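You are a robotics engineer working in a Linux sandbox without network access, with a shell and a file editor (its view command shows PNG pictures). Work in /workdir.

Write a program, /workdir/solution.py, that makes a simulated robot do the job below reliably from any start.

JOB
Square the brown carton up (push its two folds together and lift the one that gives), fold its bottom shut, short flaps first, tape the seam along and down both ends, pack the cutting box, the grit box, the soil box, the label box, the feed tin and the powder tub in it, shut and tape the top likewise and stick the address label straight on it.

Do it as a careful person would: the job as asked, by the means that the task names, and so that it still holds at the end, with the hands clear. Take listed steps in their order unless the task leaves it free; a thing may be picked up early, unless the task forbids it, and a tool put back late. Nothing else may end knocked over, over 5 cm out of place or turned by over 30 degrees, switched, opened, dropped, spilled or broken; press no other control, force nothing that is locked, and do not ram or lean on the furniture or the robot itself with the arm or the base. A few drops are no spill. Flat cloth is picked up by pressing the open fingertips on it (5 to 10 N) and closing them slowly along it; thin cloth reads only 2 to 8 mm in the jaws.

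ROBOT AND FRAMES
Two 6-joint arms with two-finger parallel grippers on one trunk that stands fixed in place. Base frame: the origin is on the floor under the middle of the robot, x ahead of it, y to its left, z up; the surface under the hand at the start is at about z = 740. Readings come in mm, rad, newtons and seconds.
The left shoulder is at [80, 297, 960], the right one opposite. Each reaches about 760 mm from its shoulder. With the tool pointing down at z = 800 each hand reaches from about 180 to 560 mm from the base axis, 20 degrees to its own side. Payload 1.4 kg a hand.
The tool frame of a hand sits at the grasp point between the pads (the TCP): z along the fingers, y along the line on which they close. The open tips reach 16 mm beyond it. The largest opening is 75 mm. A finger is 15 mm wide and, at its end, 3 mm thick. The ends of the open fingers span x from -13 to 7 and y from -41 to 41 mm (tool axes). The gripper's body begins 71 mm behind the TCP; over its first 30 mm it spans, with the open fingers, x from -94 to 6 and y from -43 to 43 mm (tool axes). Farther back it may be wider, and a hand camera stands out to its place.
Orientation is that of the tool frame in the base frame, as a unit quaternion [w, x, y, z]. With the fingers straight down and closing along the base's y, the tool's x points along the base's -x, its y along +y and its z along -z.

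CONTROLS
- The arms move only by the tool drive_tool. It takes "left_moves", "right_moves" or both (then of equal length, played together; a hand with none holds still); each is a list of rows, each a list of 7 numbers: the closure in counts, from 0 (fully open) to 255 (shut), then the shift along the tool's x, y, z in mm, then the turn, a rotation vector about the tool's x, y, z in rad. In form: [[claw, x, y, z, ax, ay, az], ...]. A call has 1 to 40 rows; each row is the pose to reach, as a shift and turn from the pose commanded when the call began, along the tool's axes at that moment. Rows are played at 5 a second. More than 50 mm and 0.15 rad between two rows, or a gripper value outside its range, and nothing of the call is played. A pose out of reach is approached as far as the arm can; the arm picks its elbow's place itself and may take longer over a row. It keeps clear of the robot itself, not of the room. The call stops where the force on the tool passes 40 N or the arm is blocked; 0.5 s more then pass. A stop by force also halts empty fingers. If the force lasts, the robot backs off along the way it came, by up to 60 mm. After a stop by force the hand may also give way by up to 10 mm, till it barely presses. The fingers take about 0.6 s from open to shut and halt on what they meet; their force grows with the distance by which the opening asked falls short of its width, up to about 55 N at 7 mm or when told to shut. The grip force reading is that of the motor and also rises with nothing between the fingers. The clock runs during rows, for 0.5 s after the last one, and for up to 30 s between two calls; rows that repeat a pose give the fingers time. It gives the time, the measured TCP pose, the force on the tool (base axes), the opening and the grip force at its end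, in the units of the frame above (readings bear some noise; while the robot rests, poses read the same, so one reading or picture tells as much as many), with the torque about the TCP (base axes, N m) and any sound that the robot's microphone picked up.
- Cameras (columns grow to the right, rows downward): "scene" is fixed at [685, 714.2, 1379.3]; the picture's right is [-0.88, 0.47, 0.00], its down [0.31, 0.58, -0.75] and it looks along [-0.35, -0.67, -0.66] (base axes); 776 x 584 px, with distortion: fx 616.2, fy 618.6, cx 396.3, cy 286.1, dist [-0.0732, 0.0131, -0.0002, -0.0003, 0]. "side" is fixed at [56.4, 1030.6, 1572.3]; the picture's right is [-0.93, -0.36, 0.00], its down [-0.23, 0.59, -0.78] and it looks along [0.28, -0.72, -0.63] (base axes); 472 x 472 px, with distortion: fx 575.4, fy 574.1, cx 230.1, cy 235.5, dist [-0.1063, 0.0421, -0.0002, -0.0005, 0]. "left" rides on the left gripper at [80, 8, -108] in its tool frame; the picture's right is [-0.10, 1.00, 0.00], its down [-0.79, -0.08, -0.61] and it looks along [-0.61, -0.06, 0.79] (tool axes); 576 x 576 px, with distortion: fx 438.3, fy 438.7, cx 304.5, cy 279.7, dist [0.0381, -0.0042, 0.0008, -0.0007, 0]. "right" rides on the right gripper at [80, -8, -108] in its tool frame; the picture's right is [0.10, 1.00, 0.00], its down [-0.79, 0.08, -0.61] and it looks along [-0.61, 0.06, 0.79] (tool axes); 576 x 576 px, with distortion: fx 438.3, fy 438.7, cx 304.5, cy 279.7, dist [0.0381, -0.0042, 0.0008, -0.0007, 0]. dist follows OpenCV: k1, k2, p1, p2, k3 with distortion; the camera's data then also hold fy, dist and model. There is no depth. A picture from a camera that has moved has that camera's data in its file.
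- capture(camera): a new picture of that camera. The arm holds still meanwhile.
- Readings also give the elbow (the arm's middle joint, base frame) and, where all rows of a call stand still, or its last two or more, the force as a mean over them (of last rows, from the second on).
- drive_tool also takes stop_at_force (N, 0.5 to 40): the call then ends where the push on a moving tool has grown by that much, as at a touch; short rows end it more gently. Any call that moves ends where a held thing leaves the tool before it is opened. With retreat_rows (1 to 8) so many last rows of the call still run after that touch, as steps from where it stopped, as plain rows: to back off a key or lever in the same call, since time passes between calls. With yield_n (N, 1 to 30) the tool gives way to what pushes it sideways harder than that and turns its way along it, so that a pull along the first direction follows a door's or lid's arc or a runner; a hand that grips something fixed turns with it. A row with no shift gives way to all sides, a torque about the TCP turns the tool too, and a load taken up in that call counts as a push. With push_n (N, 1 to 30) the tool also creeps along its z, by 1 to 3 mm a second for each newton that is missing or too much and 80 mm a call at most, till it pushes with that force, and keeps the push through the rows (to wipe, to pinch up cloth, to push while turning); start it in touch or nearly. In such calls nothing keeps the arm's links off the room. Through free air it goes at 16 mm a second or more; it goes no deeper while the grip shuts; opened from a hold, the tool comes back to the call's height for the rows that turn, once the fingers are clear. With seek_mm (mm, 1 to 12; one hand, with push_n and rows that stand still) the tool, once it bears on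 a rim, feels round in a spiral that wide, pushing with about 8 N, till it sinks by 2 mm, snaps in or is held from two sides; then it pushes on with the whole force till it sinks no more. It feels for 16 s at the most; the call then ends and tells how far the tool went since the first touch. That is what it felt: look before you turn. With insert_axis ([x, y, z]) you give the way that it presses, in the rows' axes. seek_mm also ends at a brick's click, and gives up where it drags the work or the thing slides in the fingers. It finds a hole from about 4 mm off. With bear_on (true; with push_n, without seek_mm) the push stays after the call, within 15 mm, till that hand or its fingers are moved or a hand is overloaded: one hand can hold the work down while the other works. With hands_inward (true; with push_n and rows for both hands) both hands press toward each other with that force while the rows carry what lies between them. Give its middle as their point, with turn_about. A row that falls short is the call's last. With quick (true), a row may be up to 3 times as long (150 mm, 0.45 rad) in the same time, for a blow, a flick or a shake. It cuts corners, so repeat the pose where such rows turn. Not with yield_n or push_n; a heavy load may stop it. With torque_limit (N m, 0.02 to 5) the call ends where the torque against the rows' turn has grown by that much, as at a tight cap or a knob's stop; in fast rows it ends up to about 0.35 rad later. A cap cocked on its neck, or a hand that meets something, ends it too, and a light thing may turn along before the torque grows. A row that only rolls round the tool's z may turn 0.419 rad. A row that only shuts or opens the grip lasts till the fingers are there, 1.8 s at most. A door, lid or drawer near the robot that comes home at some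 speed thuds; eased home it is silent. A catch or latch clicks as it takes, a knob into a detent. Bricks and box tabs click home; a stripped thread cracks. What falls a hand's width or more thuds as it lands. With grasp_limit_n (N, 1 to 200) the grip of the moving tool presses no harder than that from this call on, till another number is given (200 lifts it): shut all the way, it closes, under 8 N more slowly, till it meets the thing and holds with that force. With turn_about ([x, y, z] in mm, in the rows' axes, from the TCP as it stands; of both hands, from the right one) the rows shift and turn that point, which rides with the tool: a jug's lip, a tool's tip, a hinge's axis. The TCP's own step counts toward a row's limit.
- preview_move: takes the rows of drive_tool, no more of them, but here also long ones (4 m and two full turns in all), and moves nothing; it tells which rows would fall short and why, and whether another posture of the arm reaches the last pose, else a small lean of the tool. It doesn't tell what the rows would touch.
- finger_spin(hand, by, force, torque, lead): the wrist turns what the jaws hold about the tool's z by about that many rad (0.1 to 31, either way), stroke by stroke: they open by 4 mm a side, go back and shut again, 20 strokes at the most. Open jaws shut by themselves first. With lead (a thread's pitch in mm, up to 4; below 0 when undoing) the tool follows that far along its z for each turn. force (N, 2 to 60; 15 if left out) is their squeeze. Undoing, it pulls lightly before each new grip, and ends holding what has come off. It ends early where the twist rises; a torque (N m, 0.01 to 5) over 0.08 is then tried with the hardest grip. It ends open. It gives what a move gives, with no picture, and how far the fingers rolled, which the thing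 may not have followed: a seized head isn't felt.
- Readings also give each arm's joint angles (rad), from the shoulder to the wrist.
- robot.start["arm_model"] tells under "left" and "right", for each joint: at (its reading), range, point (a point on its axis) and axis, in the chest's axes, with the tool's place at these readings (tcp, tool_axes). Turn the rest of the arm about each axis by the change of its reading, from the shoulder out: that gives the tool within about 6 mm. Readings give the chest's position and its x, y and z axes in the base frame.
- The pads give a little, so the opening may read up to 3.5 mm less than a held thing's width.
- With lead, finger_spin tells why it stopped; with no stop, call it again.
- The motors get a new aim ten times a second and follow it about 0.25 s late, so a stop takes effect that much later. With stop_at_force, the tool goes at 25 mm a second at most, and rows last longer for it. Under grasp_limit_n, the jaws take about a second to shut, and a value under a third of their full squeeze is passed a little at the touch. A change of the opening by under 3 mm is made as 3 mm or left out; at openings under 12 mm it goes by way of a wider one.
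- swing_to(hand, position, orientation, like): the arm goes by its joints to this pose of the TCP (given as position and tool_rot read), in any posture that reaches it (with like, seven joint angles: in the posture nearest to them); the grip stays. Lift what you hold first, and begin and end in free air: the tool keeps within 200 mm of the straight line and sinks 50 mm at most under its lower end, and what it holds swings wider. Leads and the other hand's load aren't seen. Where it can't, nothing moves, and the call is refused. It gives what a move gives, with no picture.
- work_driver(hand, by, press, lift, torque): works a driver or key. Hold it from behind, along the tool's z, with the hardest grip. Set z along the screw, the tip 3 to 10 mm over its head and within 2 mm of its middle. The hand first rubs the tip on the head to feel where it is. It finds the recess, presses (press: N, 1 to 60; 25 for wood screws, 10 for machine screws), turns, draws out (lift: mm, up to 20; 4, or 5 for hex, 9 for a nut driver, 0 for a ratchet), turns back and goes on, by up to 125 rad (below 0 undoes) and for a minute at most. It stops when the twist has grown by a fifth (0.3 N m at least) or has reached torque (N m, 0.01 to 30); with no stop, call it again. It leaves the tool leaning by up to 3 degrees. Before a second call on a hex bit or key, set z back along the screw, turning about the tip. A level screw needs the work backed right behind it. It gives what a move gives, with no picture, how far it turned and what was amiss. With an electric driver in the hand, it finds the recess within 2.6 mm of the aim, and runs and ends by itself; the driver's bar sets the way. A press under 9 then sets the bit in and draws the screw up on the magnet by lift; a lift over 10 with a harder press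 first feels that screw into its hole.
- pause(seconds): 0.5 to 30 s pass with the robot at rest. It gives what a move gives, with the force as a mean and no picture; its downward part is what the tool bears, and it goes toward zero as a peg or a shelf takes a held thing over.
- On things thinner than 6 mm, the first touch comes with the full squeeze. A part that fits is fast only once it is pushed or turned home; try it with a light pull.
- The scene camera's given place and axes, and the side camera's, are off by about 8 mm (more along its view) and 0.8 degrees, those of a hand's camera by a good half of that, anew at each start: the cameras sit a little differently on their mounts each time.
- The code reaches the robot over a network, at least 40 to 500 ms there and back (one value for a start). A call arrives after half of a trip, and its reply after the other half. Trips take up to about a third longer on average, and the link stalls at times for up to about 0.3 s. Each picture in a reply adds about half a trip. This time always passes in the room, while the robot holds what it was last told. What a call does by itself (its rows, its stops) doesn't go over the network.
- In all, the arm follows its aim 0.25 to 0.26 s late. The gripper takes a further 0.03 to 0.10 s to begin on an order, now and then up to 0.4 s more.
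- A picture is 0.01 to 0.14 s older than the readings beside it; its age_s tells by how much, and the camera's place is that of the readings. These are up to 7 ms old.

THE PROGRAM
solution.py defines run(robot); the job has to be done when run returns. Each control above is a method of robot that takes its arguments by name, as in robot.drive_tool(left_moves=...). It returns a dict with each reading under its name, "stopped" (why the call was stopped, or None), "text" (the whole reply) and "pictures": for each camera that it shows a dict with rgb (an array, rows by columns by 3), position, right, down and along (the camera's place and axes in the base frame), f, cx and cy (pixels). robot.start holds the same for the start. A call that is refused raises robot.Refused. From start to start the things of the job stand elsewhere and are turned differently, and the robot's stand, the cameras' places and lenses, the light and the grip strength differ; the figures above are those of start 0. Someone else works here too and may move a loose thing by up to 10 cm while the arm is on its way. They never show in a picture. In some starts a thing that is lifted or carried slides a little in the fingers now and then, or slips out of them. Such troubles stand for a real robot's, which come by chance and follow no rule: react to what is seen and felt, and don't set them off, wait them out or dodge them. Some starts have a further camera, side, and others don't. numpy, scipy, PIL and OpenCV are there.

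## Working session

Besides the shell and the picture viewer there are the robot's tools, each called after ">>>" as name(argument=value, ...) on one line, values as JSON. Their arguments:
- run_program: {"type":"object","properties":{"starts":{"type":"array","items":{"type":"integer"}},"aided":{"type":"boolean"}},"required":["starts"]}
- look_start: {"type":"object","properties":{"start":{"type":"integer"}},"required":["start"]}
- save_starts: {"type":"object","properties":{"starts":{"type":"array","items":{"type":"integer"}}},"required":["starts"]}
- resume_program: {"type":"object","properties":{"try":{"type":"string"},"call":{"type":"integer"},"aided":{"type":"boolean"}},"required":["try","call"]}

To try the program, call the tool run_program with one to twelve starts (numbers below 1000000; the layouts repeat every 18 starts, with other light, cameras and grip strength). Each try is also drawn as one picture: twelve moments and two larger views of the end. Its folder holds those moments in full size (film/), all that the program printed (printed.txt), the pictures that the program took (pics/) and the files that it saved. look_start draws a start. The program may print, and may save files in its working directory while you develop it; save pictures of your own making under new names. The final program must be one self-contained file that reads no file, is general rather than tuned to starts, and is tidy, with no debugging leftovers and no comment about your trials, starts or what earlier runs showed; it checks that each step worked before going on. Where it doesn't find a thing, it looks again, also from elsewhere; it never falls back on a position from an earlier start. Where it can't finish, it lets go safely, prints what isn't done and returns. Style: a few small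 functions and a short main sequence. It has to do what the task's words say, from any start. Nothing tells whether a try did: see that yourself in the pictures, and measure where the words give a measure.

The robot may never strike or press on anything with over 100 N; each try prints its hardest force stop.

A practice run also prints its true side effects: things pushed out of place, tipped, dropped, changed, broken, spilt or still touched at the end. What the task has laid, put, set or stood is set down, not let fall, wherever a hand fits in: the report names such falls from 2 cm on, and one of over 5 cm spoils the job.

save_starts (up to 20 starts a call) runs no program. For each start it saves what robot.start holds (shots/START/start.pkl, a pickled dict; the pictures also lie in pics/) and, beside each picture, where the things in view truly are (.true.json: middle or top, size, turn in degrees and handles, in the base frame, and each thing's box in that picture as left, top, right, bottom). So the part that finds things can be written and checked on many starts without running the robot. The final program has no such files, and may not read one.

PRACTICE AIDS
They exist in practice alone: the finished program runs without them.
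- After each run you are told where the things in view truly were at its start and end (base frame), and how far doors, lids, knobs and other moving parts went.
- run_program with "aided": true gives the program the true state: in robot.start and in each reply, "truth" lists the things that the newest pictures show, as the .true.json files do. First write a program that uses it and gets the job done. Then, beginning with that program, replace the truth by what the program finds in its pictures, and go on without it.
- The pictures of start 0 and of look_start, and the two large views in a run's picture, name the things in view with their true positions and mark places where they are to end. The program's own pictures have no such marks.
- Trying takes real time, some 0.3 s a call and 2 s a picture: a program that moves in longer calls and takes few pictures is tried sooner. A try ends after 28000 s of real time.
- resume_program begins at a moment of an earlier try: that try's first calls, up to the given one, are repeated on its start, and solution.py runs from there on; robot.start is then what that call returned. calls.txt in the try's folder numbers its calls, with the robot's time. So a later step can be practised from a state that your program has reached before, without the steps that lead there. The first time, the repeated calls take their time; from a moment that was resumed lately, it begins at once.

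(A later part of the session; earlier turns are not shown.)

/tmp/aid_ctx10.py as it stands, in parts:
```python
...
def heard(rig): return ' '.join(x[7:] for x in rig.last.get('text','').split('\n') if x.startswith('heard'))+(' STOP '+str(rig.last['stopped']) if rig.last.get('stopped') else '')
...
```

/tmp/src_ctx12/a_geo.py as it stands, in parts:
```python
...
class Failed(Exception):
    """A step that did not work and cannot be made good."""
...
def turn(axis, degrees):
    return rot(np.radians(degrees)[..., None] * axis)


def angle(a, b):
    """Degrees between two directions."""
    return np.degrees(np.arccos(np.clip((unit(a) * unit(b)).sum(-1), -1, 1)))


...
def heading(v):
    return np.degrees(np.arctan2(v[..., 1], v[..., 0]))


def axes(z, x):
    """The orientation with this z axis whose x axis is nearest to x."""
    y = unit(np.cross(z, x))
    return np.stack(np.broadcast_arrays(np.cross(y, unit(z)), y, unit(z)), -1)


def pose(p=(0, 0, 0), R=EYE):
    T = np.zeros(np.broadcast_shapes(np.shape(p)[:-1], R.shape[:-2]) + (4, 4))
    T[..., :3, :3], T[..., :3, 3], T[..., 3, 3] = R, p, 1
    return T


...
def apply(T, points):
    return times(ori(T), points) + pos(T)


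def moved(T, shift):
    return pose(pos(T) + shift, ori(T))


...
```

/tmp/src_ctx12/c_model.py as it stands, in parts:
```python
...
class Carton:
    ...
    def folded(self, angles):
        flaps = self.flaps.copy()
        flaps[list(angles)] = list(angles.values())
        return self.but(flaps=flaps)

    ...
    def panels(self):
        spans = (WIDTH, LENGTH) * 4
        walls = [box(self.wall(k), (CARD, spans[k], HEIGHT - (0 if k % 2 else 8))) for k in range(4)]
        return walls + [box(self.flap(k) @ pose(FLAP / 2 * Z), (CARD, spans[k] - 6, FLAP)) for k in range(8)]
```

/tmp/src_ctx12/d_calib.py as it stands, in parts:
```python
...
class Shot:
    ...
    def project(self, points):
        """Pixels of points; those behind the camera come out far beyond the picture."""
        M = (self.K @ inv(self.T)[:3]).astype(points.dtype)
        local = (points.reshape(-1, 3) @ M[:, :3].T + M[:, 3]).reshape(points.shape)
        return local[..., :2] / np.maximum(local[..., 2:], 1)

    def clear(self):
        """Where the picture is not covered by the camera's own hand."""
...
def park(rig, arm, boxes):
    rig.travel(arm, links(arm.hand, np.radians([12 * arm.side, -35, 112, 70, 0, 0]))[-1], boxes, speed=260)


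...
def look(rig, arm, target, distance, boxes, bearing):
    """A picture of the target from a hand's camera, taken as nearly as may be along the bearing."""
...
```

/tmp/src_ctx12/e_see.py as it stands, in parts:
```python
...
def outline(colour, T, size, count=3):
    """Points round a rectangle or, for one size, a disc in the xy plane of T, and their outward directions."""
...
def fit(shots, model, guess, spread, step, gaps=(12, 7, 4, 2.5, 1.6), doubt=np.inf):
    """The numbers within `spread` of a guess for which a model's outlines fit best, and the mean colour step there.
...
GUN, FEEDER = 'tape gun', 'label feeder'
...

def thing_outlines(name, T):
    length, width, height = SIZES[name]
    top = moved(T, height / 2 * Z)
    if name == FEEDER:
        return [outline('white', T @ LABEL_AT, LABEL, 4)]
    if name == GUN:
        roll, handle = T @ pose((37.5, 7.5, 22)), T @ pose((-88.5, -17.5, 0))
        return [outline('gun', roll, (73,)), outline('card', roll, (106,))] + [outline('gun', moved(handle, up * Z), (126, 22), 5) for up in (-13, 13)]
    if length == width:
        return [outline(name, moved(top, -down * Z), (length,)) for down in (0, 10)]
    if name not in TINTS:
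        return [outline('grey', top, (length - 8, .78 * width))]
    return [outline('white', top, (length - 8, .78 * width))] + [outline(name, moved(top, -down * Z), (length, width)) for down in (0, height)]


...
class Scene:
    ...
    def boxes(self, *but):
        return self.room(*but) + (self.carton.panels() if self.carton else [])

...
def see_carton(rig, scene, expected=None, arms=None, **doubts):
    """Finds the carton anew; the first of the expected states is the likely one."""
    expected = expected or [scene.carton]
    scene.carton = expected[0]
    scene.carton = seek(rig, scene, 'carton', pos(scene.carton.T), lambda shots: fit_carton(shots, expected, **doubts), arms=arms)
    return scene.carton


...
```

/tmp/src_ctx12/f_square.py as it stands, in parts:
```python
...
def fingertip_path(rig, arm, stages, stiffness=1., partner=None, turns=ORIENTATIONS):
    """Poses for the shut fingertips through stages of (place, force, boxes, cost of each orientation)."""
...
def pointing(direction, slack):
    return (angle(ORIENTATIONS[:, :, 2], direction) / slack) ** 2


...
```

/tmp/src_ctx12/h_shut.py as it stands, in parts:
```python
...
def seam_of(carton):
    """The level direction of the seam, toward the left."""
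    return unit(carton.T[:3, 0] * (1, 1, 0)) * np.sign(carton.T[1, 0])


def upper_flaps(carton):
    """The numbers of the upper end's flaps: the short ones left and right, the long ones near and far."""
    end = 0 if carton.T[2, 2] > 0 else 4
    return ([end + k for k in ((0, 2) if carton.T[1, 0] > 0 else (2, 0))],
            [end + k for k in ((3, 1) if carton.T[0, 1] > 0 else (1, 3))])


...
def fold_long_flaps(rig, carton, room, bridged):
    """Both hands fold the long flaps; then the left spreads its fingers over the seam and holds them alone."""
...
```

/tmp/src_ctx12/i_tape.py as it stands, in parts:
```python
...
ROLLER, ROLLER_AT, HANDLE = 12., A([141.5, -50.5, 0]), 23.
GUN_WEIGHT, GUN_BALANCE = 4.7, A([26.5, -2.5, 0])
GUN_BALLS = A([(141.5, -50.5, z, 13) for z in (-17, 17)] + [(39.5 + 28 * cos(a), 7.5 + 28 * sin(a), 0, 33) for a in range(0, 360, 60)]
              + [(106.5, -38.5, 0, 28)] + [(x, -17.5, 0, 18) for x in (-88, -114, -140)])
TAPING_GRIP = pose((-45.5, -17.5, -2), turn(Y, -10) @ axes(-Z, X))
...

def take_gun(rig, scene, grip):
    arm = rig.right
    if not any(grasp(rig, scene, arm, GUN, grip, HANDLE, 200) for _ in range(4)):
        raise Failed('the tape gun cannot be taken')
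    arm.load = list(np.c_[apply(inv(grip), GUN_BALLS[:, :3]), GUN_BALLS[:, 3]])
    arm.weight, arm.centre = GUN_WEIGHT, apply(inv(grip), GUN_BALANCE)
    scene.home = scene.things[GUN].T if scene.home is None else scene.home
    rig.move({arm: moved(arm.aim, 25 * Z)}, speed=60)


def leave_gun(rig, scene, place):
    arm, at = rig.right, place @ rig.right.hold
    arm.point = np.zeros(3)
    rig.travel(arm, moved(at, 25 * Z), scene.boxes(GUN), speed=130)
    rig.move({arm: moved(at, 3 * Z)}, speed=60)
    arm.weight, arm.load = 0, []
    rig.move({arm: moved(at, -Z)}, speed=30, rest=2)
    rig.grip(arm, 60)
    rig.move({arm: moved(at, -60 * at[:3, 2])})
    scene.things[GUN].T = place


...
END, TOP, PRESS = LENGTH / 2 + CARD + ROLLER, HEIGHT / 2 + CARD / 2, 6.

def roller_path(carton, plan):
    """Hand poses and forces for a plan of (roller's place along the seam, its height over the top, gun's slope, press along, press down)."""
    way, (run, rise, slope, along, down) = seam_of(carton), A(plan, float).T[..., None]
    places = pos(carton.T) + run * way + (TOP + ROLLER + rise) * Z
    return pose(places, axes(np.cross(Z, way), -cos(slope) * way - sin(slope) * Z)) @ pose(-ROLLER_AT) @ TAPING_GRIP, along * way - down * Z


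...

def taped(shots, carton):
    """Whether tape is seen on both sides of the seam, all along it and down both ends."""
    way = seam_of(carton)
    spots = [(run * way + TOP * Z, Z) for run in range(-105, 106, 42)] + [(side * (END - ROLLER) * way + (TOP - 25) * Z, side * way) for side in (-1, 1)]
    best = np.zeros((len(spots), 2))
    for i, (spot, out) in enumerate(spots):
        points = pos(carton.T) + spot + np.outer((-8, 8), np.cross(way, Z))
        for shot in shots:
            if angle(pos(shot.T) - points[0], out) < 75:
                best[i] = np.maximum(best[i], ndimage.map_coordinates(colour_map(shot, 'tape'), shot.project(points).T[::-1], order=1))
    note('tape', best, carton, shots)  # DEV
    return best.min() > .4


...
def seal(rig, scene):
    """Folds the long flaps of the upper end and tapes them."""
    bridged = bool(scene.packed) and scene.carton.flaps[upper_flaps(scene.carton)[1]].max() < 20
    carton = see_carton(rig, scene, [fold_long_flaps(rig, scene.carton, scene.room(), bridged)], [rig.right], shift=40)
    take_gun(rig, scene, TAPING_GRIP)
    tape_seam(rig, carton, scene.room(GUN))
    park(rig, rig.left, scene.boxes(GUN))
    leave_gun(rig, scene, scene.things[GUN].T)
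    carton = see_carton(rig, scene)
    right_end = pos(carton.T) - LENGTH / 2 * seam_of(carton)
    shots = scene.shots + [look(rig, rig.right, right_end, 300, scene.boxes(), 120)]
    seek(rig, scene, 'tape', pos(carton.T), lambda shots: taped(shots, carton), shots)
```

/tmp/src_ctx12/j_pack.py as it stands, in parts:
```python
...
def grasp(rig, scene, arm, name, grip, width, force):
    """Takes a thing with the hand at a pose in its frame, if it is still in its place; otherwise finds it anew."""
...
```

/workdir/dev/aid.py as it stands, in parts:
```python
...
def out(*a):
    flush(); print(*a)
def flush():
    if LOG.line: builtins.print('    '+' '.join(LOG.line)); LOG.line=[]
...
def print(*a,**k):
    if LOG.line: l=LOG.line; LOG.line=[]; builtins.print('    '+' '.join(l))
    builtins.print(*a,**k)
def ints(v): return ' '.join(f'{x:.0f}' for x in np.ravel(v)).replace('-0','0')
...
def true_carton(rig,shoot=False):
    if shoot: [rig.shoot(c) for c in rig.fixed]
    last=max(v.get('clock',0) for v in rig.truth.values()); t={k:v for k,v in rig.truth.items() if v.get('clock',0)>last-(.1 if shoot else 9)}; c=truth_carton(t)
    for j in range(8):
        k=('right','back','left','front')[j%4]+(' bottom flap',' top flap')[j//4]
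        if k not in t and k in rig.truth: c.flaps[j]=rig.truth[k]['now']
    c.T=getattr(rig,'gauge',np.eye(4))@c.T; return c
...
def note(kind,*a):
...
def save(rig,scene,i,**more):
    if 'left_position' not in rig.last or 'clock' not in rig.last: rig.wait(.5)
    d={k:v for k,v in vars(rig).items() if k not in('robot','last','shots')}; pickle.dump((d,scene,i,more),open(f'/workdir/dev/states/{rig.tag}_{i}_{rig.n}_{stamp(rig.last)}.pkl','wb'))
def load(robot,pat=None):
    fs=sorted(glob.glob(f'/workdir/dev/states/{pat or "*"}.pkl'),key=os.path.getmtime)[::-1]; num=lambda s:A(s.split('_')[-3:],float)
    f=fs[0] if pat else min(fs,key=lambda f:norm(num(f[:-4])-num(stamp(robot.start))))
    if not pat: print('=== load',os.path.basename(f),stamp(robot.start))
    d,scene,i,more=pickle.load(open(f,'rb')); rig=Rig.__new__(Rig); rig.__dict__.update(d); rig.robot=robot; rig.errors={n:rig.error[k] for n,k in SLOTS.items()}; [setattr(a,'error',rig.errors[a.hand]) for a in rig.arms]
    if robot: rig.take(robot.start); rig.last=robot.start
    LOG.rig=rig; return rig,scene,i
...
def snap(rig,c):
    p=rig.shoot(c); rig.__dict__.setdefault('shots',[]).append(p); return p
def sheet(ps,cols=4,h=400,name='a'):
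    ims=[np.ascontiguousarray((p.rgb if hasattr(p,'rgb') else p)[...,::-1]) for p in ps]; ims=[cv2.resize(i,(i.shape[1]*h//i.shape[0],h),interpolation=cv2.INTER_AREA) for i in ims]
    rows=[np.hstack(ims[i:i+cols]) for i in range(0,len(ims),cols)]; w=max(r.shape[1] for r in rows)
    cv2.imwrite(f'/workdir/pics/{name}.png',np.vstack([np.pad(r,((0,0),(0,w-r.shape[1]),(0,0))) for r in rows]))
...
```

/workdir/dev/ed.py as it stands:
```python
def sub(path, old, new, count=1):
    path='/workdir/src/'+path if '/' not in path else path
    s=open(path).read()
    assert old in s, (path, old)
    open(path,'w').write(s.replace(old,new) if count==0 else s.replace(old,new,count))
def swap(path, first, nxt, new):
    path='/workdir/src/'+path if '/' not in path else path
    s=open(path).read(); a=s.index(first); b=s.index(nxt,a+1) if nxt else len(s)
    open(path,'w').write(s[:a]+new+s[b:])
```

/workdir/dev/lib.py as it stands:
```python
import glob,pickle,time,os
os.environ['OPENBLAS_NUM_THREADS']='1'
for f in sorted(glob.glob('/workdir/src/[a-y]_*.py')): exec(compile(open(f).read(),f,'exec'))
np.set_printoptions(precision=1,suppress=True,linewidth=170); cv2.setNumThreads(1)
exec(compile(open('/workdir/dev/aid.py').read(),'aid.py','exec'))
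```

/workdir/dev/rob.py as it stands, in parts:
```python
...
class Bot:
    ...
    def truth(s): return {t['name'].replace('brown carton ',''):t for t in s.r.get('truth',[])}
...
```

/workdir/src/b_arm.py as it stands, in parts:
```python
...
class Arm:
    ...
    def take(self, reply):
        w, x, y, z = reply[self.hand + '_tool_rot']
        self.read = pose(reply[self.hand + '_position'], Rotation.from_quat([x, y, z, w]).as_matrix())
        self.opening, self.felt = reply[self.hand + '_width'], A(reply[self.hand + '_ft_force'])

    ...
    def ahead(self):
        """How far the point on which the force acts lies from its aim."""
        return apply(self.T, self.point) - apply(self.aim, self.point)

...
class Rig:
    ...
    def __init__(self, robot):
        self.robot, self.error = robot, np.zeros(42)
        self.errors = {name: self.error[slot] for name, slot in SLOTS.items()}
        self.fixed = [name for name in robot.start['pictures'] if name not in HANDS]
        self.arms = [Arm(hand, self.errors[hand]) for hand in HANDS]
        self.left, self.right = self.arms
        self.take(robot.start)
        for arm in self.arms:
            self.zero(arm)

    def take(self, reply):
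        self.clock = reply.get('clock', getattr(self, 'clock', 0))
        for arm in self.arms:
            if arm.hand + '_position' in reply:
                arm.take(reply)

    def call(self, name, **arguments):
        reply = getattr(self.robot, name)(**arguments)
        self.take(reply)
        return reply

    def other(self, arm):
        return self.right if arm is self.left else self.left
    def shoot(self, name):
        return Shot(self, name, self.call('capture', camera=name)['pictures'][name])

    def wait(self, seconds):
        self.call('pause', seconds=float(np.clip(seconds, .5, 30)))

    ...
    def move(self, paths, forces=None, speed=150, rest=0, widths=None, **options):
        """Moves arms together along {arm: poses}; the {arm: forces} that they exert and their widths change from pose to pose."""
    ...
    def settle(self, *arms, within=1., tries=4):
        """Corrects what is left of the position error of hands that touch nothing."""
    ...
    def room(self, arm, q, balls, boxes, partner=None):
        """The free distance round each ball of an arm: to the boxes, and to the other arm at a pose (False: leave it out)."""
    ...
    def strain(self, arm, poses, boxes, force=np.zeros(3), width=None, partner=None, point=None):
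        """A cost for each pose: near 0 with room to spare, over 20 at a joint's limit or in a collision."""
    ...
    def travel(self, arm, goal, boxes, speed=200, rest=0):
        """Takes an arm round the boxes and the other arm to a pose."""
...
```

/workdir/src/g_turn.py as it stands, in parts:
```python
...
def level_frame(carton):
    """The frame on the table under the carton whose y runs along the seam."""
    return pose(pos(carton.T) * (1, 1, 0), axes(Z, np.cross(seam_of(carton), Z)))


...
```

```bash
cd /workdir/dev; cat > exp.py <<'E'
from lib import *
import lib
def run(robot):
    rig,scene,i=load(robot)
    a=rig.right; carton=scene.carton
    def roll(*plan):
        for T, force in zip(*roller_path(carton, plan)):
            rig.move({a: T}, {a: force}, speed=45); s=rig
            t=true_carton(s,True); F=level_frame(t); p=apply(inv(F),apply(a.T,a.point)); G=a.T@inv(TAPING_GRIP); sl=angle(G[:3,0],-F[:3,1])
            out(f'{s.n} roller {ints(p-(0,0,t.T[2,3]+TOP+ROLLER))} slope {sl:.0f} e{ints(ori(F).T@a.ahead)} F{ints(ori(F).T@a.felt)} L{ints(ori(F).T@s.left.felt)} carton {ints(pos(t.T))} h{heading(t.T[:3,0])%180:.0f}'); snap(rig,'scene')
    roll(*[(END+4,-64,s,-5,0) for s in (48,54,60,66,72,78)],(END+20,-64,78,0,0),(END+20,-80,78,0,0))
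    c=rig.shots[0].project(apply(a.T,a.point)[None])[0].astype(int)
    sheet([s.rgb[max(0,c[1]-110):c[1]+50,c[0]-70:c[0]+70] for s in rig.shots],4,300)
    flush()
E
rm -f log* ../pics/a.png
```

```text
(no output)
```

>>> resume_program(try="106_start4", call=261, aided=true)

```text
start 4: the program ran to its end; ended at 442 s after 32 calls; force stops 0; side effects: pk carton back bottom is still touched; pk gun is still touched; picture: runs/107_start4/film.png
truly, at the start (base frame, mm): brown carton middle [427.0, -56.0, 742.0], turned -83.0 degrees; cutting box middle [509.0, 241.0, 760.0], turned 22.0 degrees; brown carton inside top [383.0, -62.0, 828.0], turned -83.0 degrees; grit box middle [430.0, 145.0, 759.0], turned 157.0 degrees; soil box middle [635.0, 305.0, 760.0], turned -121.0 degrees; label box middle [516.0, 332.0, 752.0], turned -4.0 degrees; feed tin middle [683.0, 80.0, 759.0], turned 33.0 degrees; powder tub middle [594.0, 162.0, 760.0], turned 90.0 degrees; address label middle [814.0, -263.0, 815.0], turned -83.0 degrees; brown carton left bottom flap middle [333.0, -33.0, 749.0], turned to 0.0 degrees (shut 90.0, open 0.0); brown carton front bottom flap middle [334.0, -68.0, 742.0], turned to 0.0 degrees (shut 90.0, open 0.0); brown carton left wall middle [422.0, -21.0, 749.0], turned to 2.0 degrees (shut 90.0, open 0.0); brown carton back bottom flap middle [356.0, -237.0, 752.0], turned to 0.0 degrees (shut 90.0, open 0.0); brown carton right bottom flap middle [364.0, -271.0, 745.0], turned to -0.0 degrees (shut 90.0, open 0.0); brown carton back wall middle [449.0, -225.0, 752.0], turned to 178.0 degrees (shut 90.0, open 0.0); brown carton left top flap middle [512.0, -10.0, 749.0], turned to 0.0 degrees (shut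 90.0, open 0.0)
truly, at the end (base frame, mm): brown carton middle [333.0, -125.0, 876.0], turned -53.0 degrees; cutting box middle [509.0, 241.0, 760.0], turned 22.0 degrees; brown carton inside top [403.0, -73.0, 921.0], turned -53.0 degrees; grit box middle [402.0, 159.0, 759.0], turned -180.0 degrees; soil box middle [635.0, 305.0, 760.0], turned -121.0 degrees; label box middle [516.0, 332.0, 752.0], turned -4.0 degrees; feed tin middle [683.0, 80.0, 759.0], turned 33.0 degrees; powder tub middle [594.0, 162.0, 760.0], turned 90.0 degrees; address label middle [814.0, -263.0, 815.0], turned -83.0 degrees; brown carton back bottom flap middle [434.0, -42.0, 927.0], turned to 90.3 degrees (shut 90.0, open 0.0); green tape gun middle [337.0, 23.0, 1080.0], turned -11.0 degrees; brown carton back wall middle [469.0, -17.0, 876.0], turned to 88.0 degrees (shut 90.0, open 0.0); brown carton left bottom flap middle [355.0, -7.0, 922.0], turned to 91.0 degrees (shut 90.0, open 0.0); brown carton left wall middle [328.0, 27.0, 876.0], turned to 92.0 degrees (shut 90.0, open 0.0); brown carton front bottom flap middle [358.0, -106.0, 957.0], turned to 45.5 degrees (shut 90.0, open 0.0); brown carton right bottom flap middle [446.0, -135.0, 919.0], turned to 95.2 degrees (shut 90.0, open 0.0)
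truly, parts that move: brown carton left bottom flap turns from 90 (shut) to 0 (open) degrees: 0 at the start, 0 to 93.7 on the way, 91 at the end; brown carton front bottom flap turns from 90 (shut) to 0 (open) degrees: 0 at the start, -1.5 to 90.4 on the way, 45.5 at the end; brown carton left wall turns from 90 (shut) to 0 (open) degrees: 2 at the start, 2 to 92.1 on the way, 92 at the end; brown carton back bottom flap turns from 90 (shut) to 0 (open) degrees: 0 at the start, -1.5 to 90.4 on the way, 90.3 at the end; brown carton right bottom flap turns from 90 (shut) to 0 (open) degrees: -0 at the start, -0 to 95.4 on the way, 95.2 at the end; brown carton back wall turns from 90 (shut) to 0 (open) degrees: 178 at the start, 87.9 to 178 on the way, 88 at the end; brown carton left top flap turns from 90 (shut) to 0 (open) degrees: 0 at the start, 0 to 0 on the way, 0 at the end; brown carton back top flap turns from 90 (shut) to 0 (open) degrees: 0.1 at the start, 0.1 to 0.1 on the way, 0.1 at the end
```

```bash
cd /workdir; cat dev/log*.txt | cut -c1-330
```

```text
=== load 04-2274_4_262_431.30_437.3_258.4.pkl 430.00_438.6_256.8
265 roller 27 135 -9 slope 54 e29 20 55 F-3 8 5 L-1 3 15 carton 396 -70 876 h126
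269 roller 30 136 -7 slope 59 e32 21 57 F1 9 4 L0 1 16 carton 396 -70 876 h126
273 roller 33 135 -6 slope 65 e35 20 58 F-2 8 1 L-1 2 15 carton 396 -70 876 h126
277 roller 35 135 -4 slope 71 e38 20 60 F-2 7 0 L-1 4 14 carton 397 -70 876 h126
281 roller 37 134 -3 slope 77 e40 19 60 F-3 8 0 L-2 2 16 carton 397 -70 876 h126
285 roller 39 133 -3 slope 82 e42 18 61 F-1 6 -1 L-1 1 15 carton 397 -70 876 h126
289 roller 34 142 -5 slope 82 e41 11 59 F-2 -2 1 L-1 1 16 carton 397 -70 876 h126
293 roller 44 145 -4 slope 82 e51 14 75 F0 0 5 L-1 2 15 carton 396 -70 876 h126
```

View /workdir/pics/a.png

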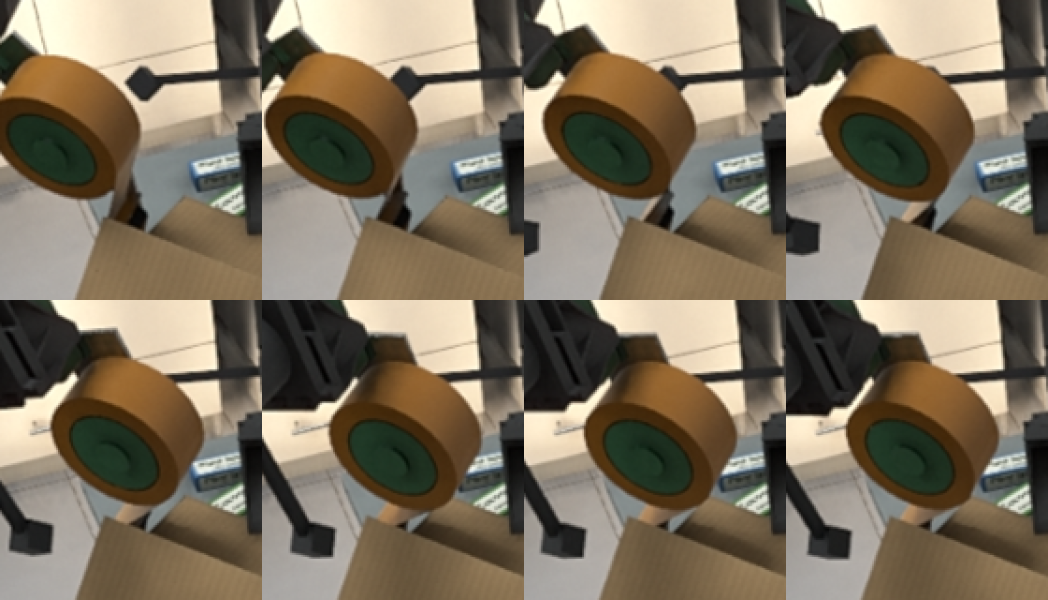

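```bash
cd /workdir; ls runs/106_start4/pics | grep scene.png | tr '\n' ' ' | cut -c1-700; cd dev; python - <<'E'
from lib import *
fs=sorted(glob.glob('/workdir/runs/106_start4/pics/*scene.png')); 
ims=[cv2.imread(f)[...,::-1] for f in fs]; print(len(ims), ims[0].shape)
sheet([ims[k][120:420,230:560] for k in (3,4,6,8,9,11,13,15)],4,290)
E
```

```text
217_scene.png 232_scene.png 236_scene.png 240_scene.png 244_scene.png 248_scene.png 252_scene.png 256_scene.png 260_scene.png 267_scene.png 271_scene.png 275_scene.png 279_scene.png 283_scene.png 287_scene.png 291_scene.png 295_scene.png 299_scene.png 304_scene.png 308_scene.png 322_scene.png 328_scene.png 334_scene.png 
23 (584, 776, 3)
```

View /workdir/pics/a.png

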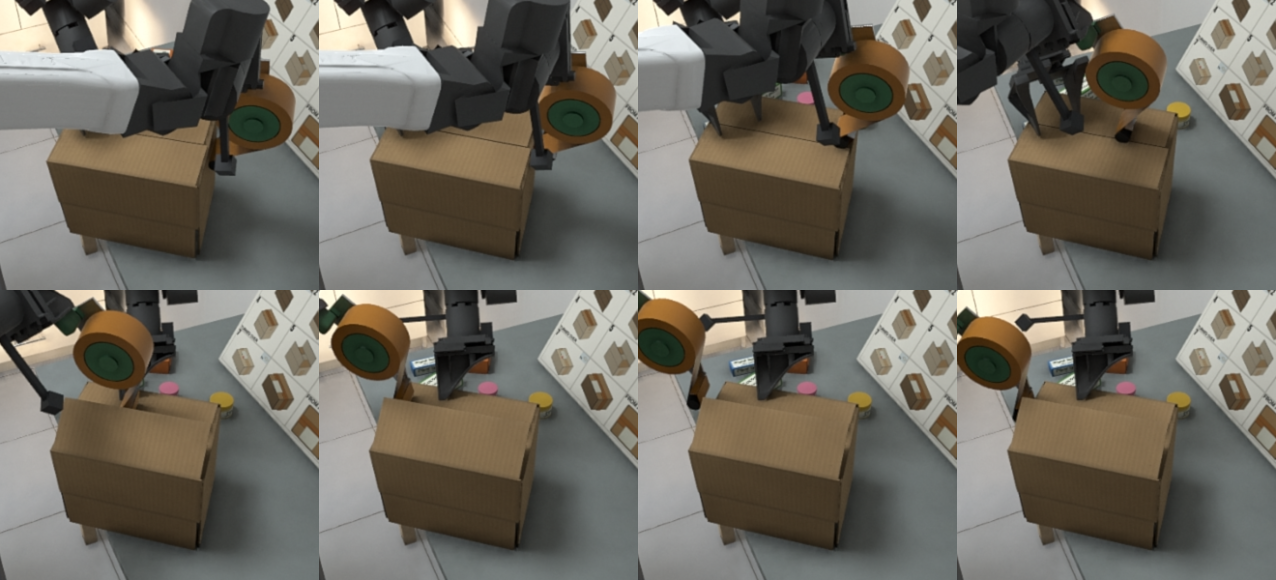

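```bash
cd /workdir/dev; ls states | grep 04-2274_4 | cut -d_ -f3 | sort -n | tr '\n' ' '; cat > exp.py <<'E'
from lib import *
import lib
def run(robot):
    rig,scene,i=load(robot)
    a=rig.right; carton=scene.carton
    def roll(*plan):
        for T, force in zip(*roller_path(carton, plan)):
            rig.move({a: T}, {a: force}, speed=45); s=rig; heard=re.findall('heard.*',rig.last['text'])
            t=true_carton(s,True); F=level_frame(t); p=apply(inv(F),apply(a.T,a.point)); G=a.T@inv(TAPING_GRIP); sl=angle(G[:3,0],-F[:3,1])
            g=apply(inv(G)@s.gauge,s.truth['green tape gun']['centre'])
            out(f'{s.n} roller {ints(p-(0,0,t.T[2,3]+TOP+ROLLER))} slope {sl:.0f} e{ints(ori(F).T@a.ahead)} F{ints(ori(F).T@a.felt)} carton {ints(pos(t.T))} h{heading(t.T[:3,0])%180:.0f} gun {ints(g)} w{a.opening:.1f} {heard}'); snap(rig,'scene')
    out(rig.truth['green tape gun'])
    roll((-END-10,-60,84,0,0),(-END,-60,84,6,0),(-END,-45,84,6,0),(-END,-60,84,0,0),(-END,-60,84,10,0),(-END,-45,84,10,0),(-END,-25,84,10,0),(-END-15,-15,84,0,0))
    c=rig.shots[0].project(apply(a.T,a.point)[None])[0].astype(int)
    sheet([s.rgb[max(0,c[1]-100):c[1]+40,c[0]-60:c[0]+80] for s in rig.shots],4,300)
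    flush()
E
rm -f log* ../pics/a.png
```

```text
168 199 203 207 211 215 219 223 227 234 238 242 246 250 254 258 262 266 271 275 
```

>>> resume_program(try="106_start4", call=199, aided=true)

```text
start 4: the program ran to its end; ended at 394 s after 32 calls; force stops 0; side effects: pk carton back bottom is still touched; pk carton front bottom is still touched; pk gun is still touched; picture: runs/108_start4/film.png
truly, at the start (base frame, mm): brown carton middle [427.0, -56.0, 742.0], turned -83.0 degrees; cutting box middle [509.0, 241.0, 760.0], turned 22.0 degrees; brown carton inside top [383.0, -62.0, 828.0], turned -83.0 degrees; grit box middle [430.0, 145.0, 759.0], turned 157.0 degrees; soil box middle [635.0, 305.0, 760.0], turned -121.0 degrees; label box middle [516.0, 332.0, 752.0], turned -4.0 degrees; feed tin middle [683.0, 80.0, 759.0], turned 33.0 degrees; powder tub middle [594.0, 162.0, 760.0], turned 90.0 degrees; address label middle [814.0, -263.0, 815.0], turned -83.0 degrees; brown carton left bottom flap middle [333.0, -33.0, 749.0], turned to 0.0 degrees (shut 90.0, open 0.0); brown carton front bottom flap middle [334.0, -68.0, 742.0], turned to 0.0 degrees (shut 90.0, open 0.0); brown carton left wall middle [422.0, -21.0, 749.0], turned to 2.0 degrees (shut 90.0, open 0.0); brown carton back bottom flap middle [356.0, -237.0, 752.0], turned to 0.0 degrees (shut 90.0, open 0.0); brown carton right bottom flap middle [364.0, -271.0, 745.0], turned to -0.0 degrees (shut 90.0, open 0.0); brown carton back wall middle [449.0, -225.0, 752.0], turned to 178.0 degrees (shut 90.0, open 0.0); brown carton left top flap middle [512.0, -10.0, 749.0], turned to 0.0 degrees (shut 90.0, open 0.0)
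truly, at the end (base frame, mm): brown carton middle [308.0, -108.0, 876.0], turned -48.0 degrees; cutting box middle [509.0, 241.0, 760.0], turned 22.0 degrees; brown carton inside top [372.0, -49.0, 921.0], turned -48.0 degrees; grit box middle [402.0, 159.0, 759.0], turned -180.0 degrees; soil box middle [635.0, 305.0, 760.0], turned -121.0 degrees; label box middle [516.0, 332.0, 752.0], turned -4.0 degrees; feed tin middle [683.0, 80.0, 759.0], turned 33.0 degrees; powder tub middle [594.0, 162.0, 760.0], turned 90.0 degrees; address label middle [814.0, -263.0, 815.0], turned -83.0 degrees; brown carton back bottom flap middle [400.0, -15.0, 927.0], turned to 89.7 degrees (shut 90.0, open 0.0); brown carton front bottom flap middle [340.0, -79.0, 927.0], turned to 90.4 degrees (shut 90.0, open 0.0); green tape gun middle [570.0, -192.0, 1074.0], turned -31.0 degrees; brown carton left bottom flap middle [318.0, 12.0, 922.0], turned to 91.2 degrees (shut 90.0, open 0.0); brown carton right bottom flap middle [422.0, -106.0, 919.0], turned to 95.3 degrees (shut 90.0, open 0.0); brown carton back wall middle [432.0, 14.0, 876.0], turned to 87.9 degrees (shut 90.0, open 0.0); brown carton left wall middle [288.0, 43.0, 876.0], turned to 92.1 degrees (shut 90.0, open 0.0)
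truly, parts that move: brown carton left bottom flap turns from 90 (shut) to 0 (open) degrees: 0 at the start, 0 to 93.7 on the way, 91.2 at the end; brown carton front bottom flap turns from 90 (shut) to 0 (open) degrees: 0 at the start, -1.5 to 90.4 on the way, 90.4 at the end; brown carton left wall turns from 90 (shut) to 0 (open) degrees: 2 at the start, 2 to 92.1 on the way, 92.1 at the end; brown carton back bottom flap turns from 90 (shut) to 0 (open) degrees: 0 at the start, -1.5 to 90.4 on the way, 89.7 at the end; brown carton right bottom flap turns from 90 (shut) to 0 (open) degrees: -0 at the start, -0 to 95.4 on the way, 95.3 at the end; brown carton back wall turns from 90 (shut) to 0 (open) degrees: 178 at the start, 87.9 to 178 on the way, 87.9 at the end; brown carton left top flap turns from 90 (shut) to 0 (open) degrees: 0 at the start, 0 to 0 on the way, 0 at the end; brown carton back top flap turns from 90 (shut) to 0 (open) degrees: 0.1 at the start, 0.1 to 0.1 on the way, 0.1 at the end
```

```bash
cd /workdir; cat dev/log*.txt | cut -c1-430
```

```text
=== load 04-2274_4_199_379.80_376.5_554.0.pkl 379.80_376.5_554.4
{'name': 'green tape gun', 'centre': [570.0, -181.0, 1021.0], 'size': [307.0, 125.0, 58.0], 'yaw': 4.0, 'tilt': 97, 'foot_top_z': [859.0, 1184.0], 'handles': [[541.0, -171.0, 1111.0]], 'n': 198, 'clock': 378.5}
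202 roller 4 -148 -54 slope 83 e4 -2 6 F-1 2 -4 carton 431 -70 876 h141 gun 2 -2 6 w21.9 []
206 roller 6 -133 -58 slope 85 e3 7 4 F1 -9 -3 carton 427 -69 878 h140 gun 1 -1 6 w21.9 ['heard: rip']
210 roller 55 -134 -56 slope 88 e-12 23 -10 F1 -7 -5 carton 389 -70 877 h127 gun 2 -1 7 w21.9 []
214 roller 70 -155 -52 slope 83 e5 0 8 F2 -2 -3 carton 392 -71 877 h127 gun 1 -1 7 w21.9 []
218 roller 34 -137 -70 slope 93 e-19 60 -9 F1 -6 -3 carton 364 -46 877 h132 gun 1 -4 6 w21.9 []
222 roller 33 -137 -60 slope 93 e-20 60 -15 F1 -6 -7 carton 364 -46 877 h132 gun 2 -3 6 w21.9 []
226 roller 34 -137 -40 slope 93 e-19 61 -14 F2 -8 -6 carton 364 -46 877 h132 gun 2 -3 6 w21.9 []
    <228 snap>
230 roller 53 -208 -12 slope 84 e-1 3 3 F-4 4 -7 carton 366 -46 876 h132 gun 0 -2 7 w21.9 ['heard: snap']
```

View /workdir/pics/a.png

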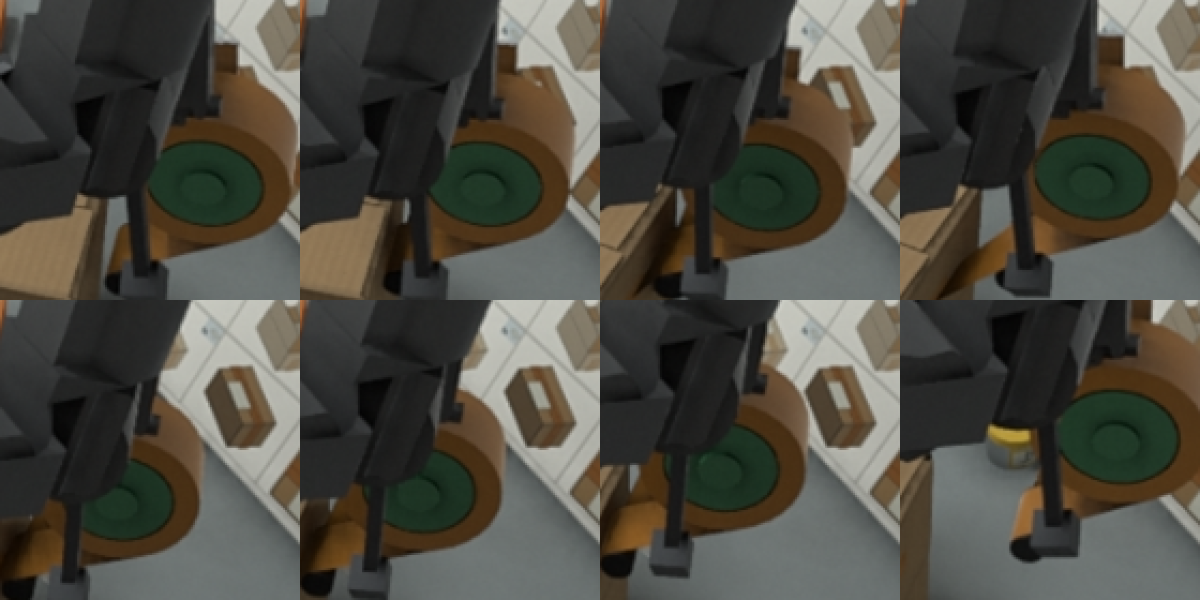

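```bash
cd /workdir/dev; cat >> aid.py <<'E'
def gun_state(rig,tag=''):
    rig.shoot('scene'); t=rig.truth['green tape gun']; G=inv(rig.right.T@inv(rig.right.hold))@rig.gauge
    c,h=apply(G,t['centre']),apply(G,t['handles'][0]); out(f'  {tag} @{rig.n} t{rig.clock:.0f} gun {ints(c)} handle {ints(h)} droop {np.degrees(np.arctan2(h[2]-c[2],c[0]-h[0])):.1f} tilt {t.get("tilt")} w{rig.right.opening:.1f} f{rig.last.get("right_grasp_force")}'+('' if t['n']==rig.n else ' old'))
E
cat > exp.py <<'E'
from lib import *
import lib
def run(robot):
    rig,scene,i=load(robot); a=rig.right
    carton = see_carton(rig, scene, [fold_long_flaps(rig, scene.carton, scene.room(), False)], [rig.right], shift=40)
    save(rig,scene,i); out('saved',rig.n)
    grasp(rig, scene, a, GUN, TAPING_GRIP, HANDLE, 200); grip=TAPING_GRIP; out(rig.last['right_grasp_force']); gun_state(rig,'gripped')
    a.load = list(np.c_[apply(inv(grip), GUN_BALLS[:, :3]), GUN_BALLS[:, 3]])
    a.weight, a.centre = GUN_WEIGHT, apply(inv(grip), GUN_BALANCE)
    rig.move({a: moved(a.aim, 25 * Z)}, speed=60); gun_state(rig,'lifted'); snap(rig,'right')
    rig.wait(4); gun_state(rig,'waited')
    a.point = apply(inv(TAPING_GRIP), ROLLER_AT)
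    rig.travel(a, roller_path(carton, [(-END - 20, -57, 84, 0, 0)])[0][0], scene.boxes(GUN)); gun_state(rig,'there'); snap(rig,'right'); snap(rig,'left')
    rig.wait(4); gun_state(rig,'waited')
    sheet(rig.shots,3,400)
    flush()
E
rm -f log* ../pics/a.png
```

```text
(no output)
```

>>> resume_program(try="098_start4", call=168, aided=true)

```text
start 4: the program ran to its end; ended at 388 s after 38 calls; force stops 0; side effects: pk carton back bottom is still touched; pk carton front bottom is still touched; pk gun is still touched; picture: runs/109_start4/film.png
truly, at the start (base frame, mm): brown carton middle [427.0, -56.0, 742.0], turned -83.0 degrees; cutting box middle [509.0, 241.0, 760.0], turned 22.0 degrees; brown carton inside top [383.0, -62.0, 828.0], turned -83.0 degrees; grit box middle [430.0, 145.0, 759.0], turned 157.0 degrees; soil box middle [635.0, 305.0, 760.0], turned -121.0 degrees; label box middle [516.0, 332.0, 752.0], turned -4.0 degrees; feed tin middle [683.0, 80.0, 759.0], turned 33.0 degrees; powder tub middle [594.0, 162.0, 760.0], turned 90.0 degrees; address label middle [814.0, -263.0, 815.0], turned -83.0 degrees; brown carton left bottom flap middle [333.0, -33.0, 749.0], turned to 0.0 degrees (shut 90.0, open 0.0); brown carton front bottom flap middle [334.0, -68.0, 742.0], turned to 0.0 degrees (shut 90.0, open 0.0); brown carton left wall middle [422.0, -21.0, 749.0], turned to 2.0 degrees (shut 90.0, open 0.0); brown carton back bottom flap middle [356.0, -237.0, 752.0], turned to 0.0 degrees (shut 90.0, open 0.0); brown carton right bottom flap middle [364.0, -271.0, 745.0], turned to -0.0 degrees (shut 90.0, open 0.0); brown carton back wall middle [449.0, -225.0, 752.0], turned to 178.0 degrees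 (shut 90.0, open 0.0); brown carton left top flap middle [512.0, -10.0, 749.0], turned to 0.0 degrees (shut 90.0, open 0.0)
truly, at the end (base frame, mm): brown carton middle [377.0, -136.0, 876.0], turned -40.0 degrees; cutting box middle [509.0, 241.0, 760.0], turned 22.0 degrees; brown carton inside top [433.0, -70.0, 921.0], turned -40.0 degrees; grit box middle [402.0, 159.0, 759.0], turned -180.0 degrees; soil box middle [635.0, 305.0, 760.0], turned -121.0 degrees; label box middle [516.0, 332.0, 752.0], turned -4.0 degrees; feed tin middle [683.0, 80.0, 759.0], turned 33.0 degrees; powder tub middle [594.0, 162.0, 760.0], turned 90.0 degrees; address label middle [814.0, -263.0, 815.0], turned -83.0 degrees; brown carton left bottom flap middle [371.0, -15.0, 922.0], turned to 91.9 degrees (shut 90.0, open 0.0); green tape gun middle [568.0, -198.0, 1031.0], turned -31.0 degrees; brown carton back bottom flap middle [456.0, -32.0, 927.0], turned to 90.3 degrees (shut 90.0, open 0.0); brown carton front bottom flap middle [405.0, -103.0, 927.0], turned to 90.4 degrees (shut 90.0, open 0.0); brown carton left wall middle [337.0, 11.0, 876.0], turned to 92.1 degrees (shut 90.0, open 0.0); brown carton back wall middle [484.0, 1.0, 876.0], turned to 87.9 degrees (shut 90.0, open 0.0); brown carton right bottom flap middle [490.0, -120.0, 919.0], turned to 95.3 degrees (shut 90.0, open 0.0)
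truly, parts that move: brown carton left bottom flap turns from 90 (shut) to 0 (open) degrees: 0 at the start, 0 to 93.7 on the way, 91.9 at the end; brown carton front bottom flap turns from 90 (shut) to 0 (open) degrees: 0 at the start, -1.5 to 90.4 on the way, 90.4 at the end; brown carton left wall turns from 90 (shut) to 0 (open) degrees: 2 at the start, 2 to 92.1 on the way, 92.1 at the end; brown carton back bottom flap turns from 90 (shut) to 0 (open) degrees: 0 at the start, -1.5 to 90.4 on the way, 90.3 at the end; brown carton right bottom flap turns from 90 (shut) to 0 (open) degrees: -0 at the start, -0 to 95.4 on the way, 95.3 at the end; brown carton back wall turns from 90 (shut) to 0 (open) degrees: 178 at the start, 87.9 to 178 on the way, 87.9 at the end; brown carton left top flap turns from 90 (shut) to 0 (open) degrees: 0 at the start, 0 to 0 on the way, 0 at the end; brown carton back top flap turns from 90 (shut) to 0 (open) degrees: 0.1 at the start, 0.1 to 0.1 on the way, 0.1 at the end
```

```bash
cd /workdir; cat dev/log*.txt | cut -c1-430
```

```text
=== load 04-2274_4_168_317.90_258.6_268.8.pkl 317.90_258.4_268.8
    tip:4 tip:4 c185(426 -67 h140 k92 f95 90 92 90)
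saved 186
49.9
  gripped @195 t369 gun -3 2 5 handle -97 -14 5 droop 0.1 tilt 0 w21.9 fNone
  lifted @197 t370 gun -2 3 5 handle -95 -14 5 droop -0.2 tilt 0 w21.9 fNone
  waited @200 t375 gun -2 4 6 handle -95 -14 5 droop -0.2 tilt 0 w21.9 fNone
  there @202 t383 gun 2 -1 11 handle -92 -20 13 droop 1.0 tilt 91 w21.9 fNone
  waited @206 t388 gun 1 0 12 handle -92 -19 13 droop 0.6 tilt 91 w21.9 fNone
```

View /workdir/pics/a.png

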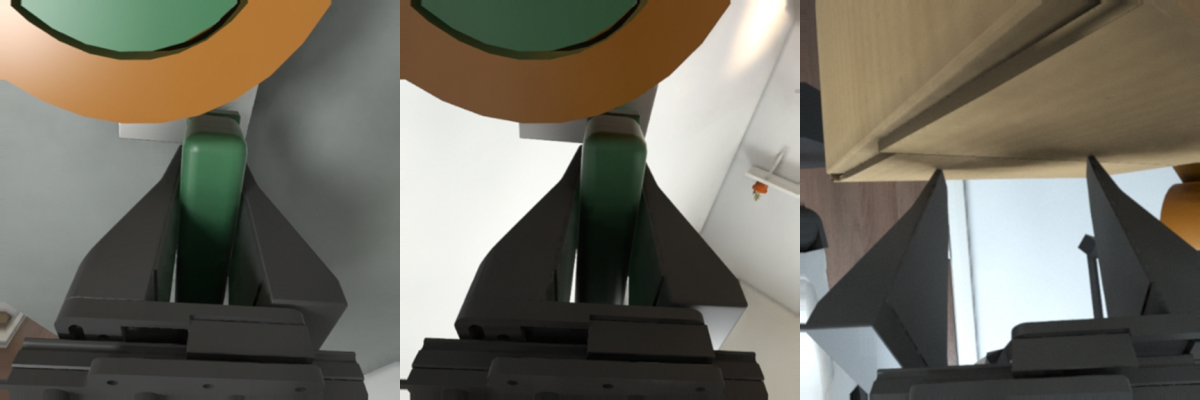

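```bash
cd /workdir/dev; python - <<'E'
from ed import *
sub('b_arm.py','''        self.take(reply)
        return reply
''','''        self.take(reply)
        self.heard.update(*(re.findall(r'\\w+', line) for line in re.findall('heard: (.*)', reply['text'])))
        return reply
''')
sub('b_arm.py',"self.robot, self.error = robot, np.zeros(42)","self.robot, self.error, self.heard = robot, np.zeros(42), set()")
sub('/workdir/dev/aid.py',"rig.robot=robot;","rig.robot=robot; rig.heard=set();")
swap('i_tape.py','def take_gun','def leave_gun','''def sight_gun(rig, spread):
    """Finds by its roll how the gun sits in the jaws, given how far it may have slid along and across and turned."""
    arm, shot = rig.right, rig.shoot('right')

    def slid(n):
        return pose(n[..., :1] * X + n[..., 1:2] * Z, turn(Y, n[..., 2])) @ inv(arm.hold)
    numbers, quality = fit([shot], lambda n: roll_outlines(arm.T @ slid(n), 24), (0, 0, 0), spread, (1, 1.5, 2.5), (7, 4, 2.5, 1.5, 1, 1))
    note('gun', numbers, 100 * quality)  # DEV
    if quality < .2:
        raise Failed('the tape gun does not sit in the hand as it should')
    arm.hold = inv(slid(numbers))


def take_gun(rig, scene, grip):
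    arm = rig.right
    if not any(grasp(rig, scene, arm, GUN, grip, HANDLE, 200) for _ in range(4)):
        raise Failed('the tape gun cannot be taken')
    if grip is TAPING_GRIP:
        sight_gun(rig, (8, 8, 0))
    arm.load = list(np.c_[apply(inv(grip), GUN_BALLS[:, :3]), GUN_BALLS[:, 3]])
    arm.weight, arm.centre = GUN_WEIGHT, apply(inv(grip), GUN_BALANCE)
    scene.home = scene.things[GUN].T if scene.home is None else scene.home
    rig.move({arm: moved(arm.aim, 25 * Z)}, speed=60)


''')
sub('e_see.py','''def thing_outlines''','''def roll_outlines(T, count=3):
    face = T @ pose((37.5, 7.5, 22))
    return [outline('gun', face, (73,), count), outline('card', face, (106,), count)]


def thing_outlines''')
sub('e_see.py','''        roll, handle = T @ pose((37.5, 7.5, 22)), T @ pose((-88.5, -17.5, 0))
        return [outline('gun', roll, (73,)), outline('card', roll, (106,))] + [outline('gun', moved(handle, up * Z), (126, 22), 5) for up in (-13, 13)]''','''        return roll_outlines(T) + [outline('gun', T @ pose((-88.5, -17.5, up)), (126, 22), 5) for up in (-13, 13)]''')
swap('i_tape.py','def roller_path','def taped','''def roller_path(rig, carton, *plan):
    """Hand poses for rows of the roller's place along the seam, its height over the top and the gun's slope."""
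    way, (run, rise, slope) = seam_of(carton), A(plan, float).T[..., None]
    places = pos(carton.T) + run * way + (TOP + ROLLER + rise) * Z
    return pose(places, axes(np.cross(Z, way), -cos(slope) * way - sin(slope) * Z)) @ pose(-ROLLER_AT) @ rig.right.hold


def roll(rig, carton, *plan, along=0, down=0):
    """Takes the roller along a plan with a push along the seam or down, which the left hand braces."""
    left, right, way = *rig.arms, seam_of(carton)
    brace = left.force[2] * (Z + along / 30 * way)
    for T in roller_path(rig, carton, *plan):
        rig.move({right: T, left: left.aim}, {right: along * way - down * Z, left: brace}, speed=45)


def start_tape(rig, carton, room):
    """Presses the tape's end on the right wall and draws it up to the edge; gives the carton where the wall was felt."""
    right = rig.right
    rig.travel(right, roller_path(rig, carton, (-END - 20, -57, 84))[0], room + carton.panels(), rest=1)
    sight_gun(rig, (12, 0, 25))
    right.point = apply(inv(right.hold), ROLLER_AT)
    for push in (PRESS, PRESS + 2, PRESS + 4):
        roll(rig, carton, (-END - 20, -57, 84))
        rig.settle(right, within=2, tries=2)
        rig.heard.clear()
        roll(rig, carton, (-END - 2, -57, 84))
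        roll(rig, carton, (-END, -57, 84), (-END, -24, 84), along=push)
        gap = right.ahead @ seam_of(carton)
        note('wall', gap)  # DEV
        carton = carton.but(T=moved(carton.T, .7 * gap * seam_of(carton)))
        roll(rig, carton, (-END - 4, -24, 82), (-END - 3, 5, 80))
        if 'rip' in rig.heard:
            return carton
        note('no rip')  # DEV
    raise Failed('the tape does not catch')


def hand_over(rig, carton, room, slope):
    """Moves the left hand from the seam to the far flap, out of the gun's way."""
    left, way, boxes = rig.left, seam_of(carton), room + carton.panels()
    passing = roller_path(rig, carton, (30, 0, slope + 10), (80, 0, slope), (END, 4, slope), (END + 12, -57, slope))
    stages = [(pos(carton.T) + TOP * Z + 45 * way + 52 * np.cross(way, Z), -15 * Z, boxes, pointing(-Z, 35))] * 5
    aside = fingertip_path(rig, left, stages, 1000, [rig.right.aim, *passing])[0]
    rig.move({left: [left.aim, moved(left.aim, 20 * Z)]}, {left: 0 * Z})
    left.width = 0
    rig.travel(left, moved(aside, 20 * Z), boxes)
    rig.move({left: [aside, aside]}, {left: [0 * Z, -16 * Z]}, speed=60)


def tape_seam(rig, carton, room):
    """Rolls tape up the right end, along the seam and down the left end and cuts it, while the left hand holds the carton."""
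    left, right = rig.arms

    def easiest_of(*rows, partner):
        costs = rig.strain(right, roller_path(rig, carton, *rows), room, -PRESS * Z, partner=partner) + np.arange(len(rows)) / 2
        note('cost', 'roll', costs.min(), rows[costs.argmin()])  # DEV
        return rows[costs.argmin()]
    carton = start_tape(rig, carton, room)
    slope = easiest_of(*[(END, -57, s) for s in (36, 42, 48)], partner=False)[2]
    roll(rig, carton, (-END + 28, 4, 78))
    roll(rig, carton, (-END + 28, 0, 78), easiest_of((-40, 0, 65), (-40, 0, 72), (-45, 0, 78), (-60, 0, 78), (-75, 0, 78), partner=left.aim), down=PRESS)
    hand_over(rig, carton, room, slope)
    roll(rig, carton, (30, 0, slope + 10), (80, 0, slope), (END - 26, 0, slope), down=PRESS)
    roll(rig, carton, (END - 26, 4, slope), (END + 6, 5, slope), (END + 6, -26, slope))
    roll(rig, carton, (END, -26, slope), (END, -64, slope), along=-PRESS)
    note('wall', right.ahead @ seam_of(carton), right.ahead[2], ' '.join(rig.heard))  # DEV
    for out in (12, 25, 40, 60, 85):
        roll(rig, carton, (END + out, -64, slope + out / 3))
        if 'snap' in rig.heard:
            break
    note('cut', out)  # DEV
    rig.move({left: [left.aim, moved(left.aim, 30 * Z + 60 * np.cross(seam_of(carton), Z))]}, {left: 0 * Z})
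    roll(rig, carton, (END + out + 8, -40, 60), (END + out + 8, 60, 65))


''')
swap('i_tape.py','    take_gun(rig, scene, TAPING_GRIP)\n    tape_seam','    right_end','''    scene.carton = sprung = carton.folded(dict.fromkeys(upper_flaps(carton)[1], 48))
    take_gun(rig, scene, TAPING_GRIP)
    tape_seam(rig, carton, scene.room(GUN))
    park(rig, rig.left, scene.boxes(GUN))
    leave_gun(rig, scene, scene.things[GUN].T)
    carton = see_carton(rig, scene, [carton, sprung])
''')
E
cat > exp.py <<'E'
from lib import *
import lib
def run(robot):
    rig,scene,i=load(robot)
    _s=lib.sight_gun
    def s(rig,sp): _s(rig,sp); gun_state(rig); snap(rig,'right')
    lib.sight_gun=s
    carton=scene.carton
    try:
        take_gun(rig, scene, TAPING_GRIP)
        tape_seam(rig, carton, scene.room(GUN))
        park(rig, rig.left, scene.boxes(GUN))
        leave_gun(rig, scene, scene.things[GUN].T)
        carton = see_carton(rig, scene)
        shots = scene.shots + [look(rig, rig.right, pos(carton.T) - LENGTH / 2 * seam_of(carton), 300, scene.boxes(), 120)]
        taped(shots,carton); sheet(shots[:2]+shots[-1:],3,400)
    finally: flush()
E
rm -f log* ../pics/a.png
```

```text
(no output)
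```

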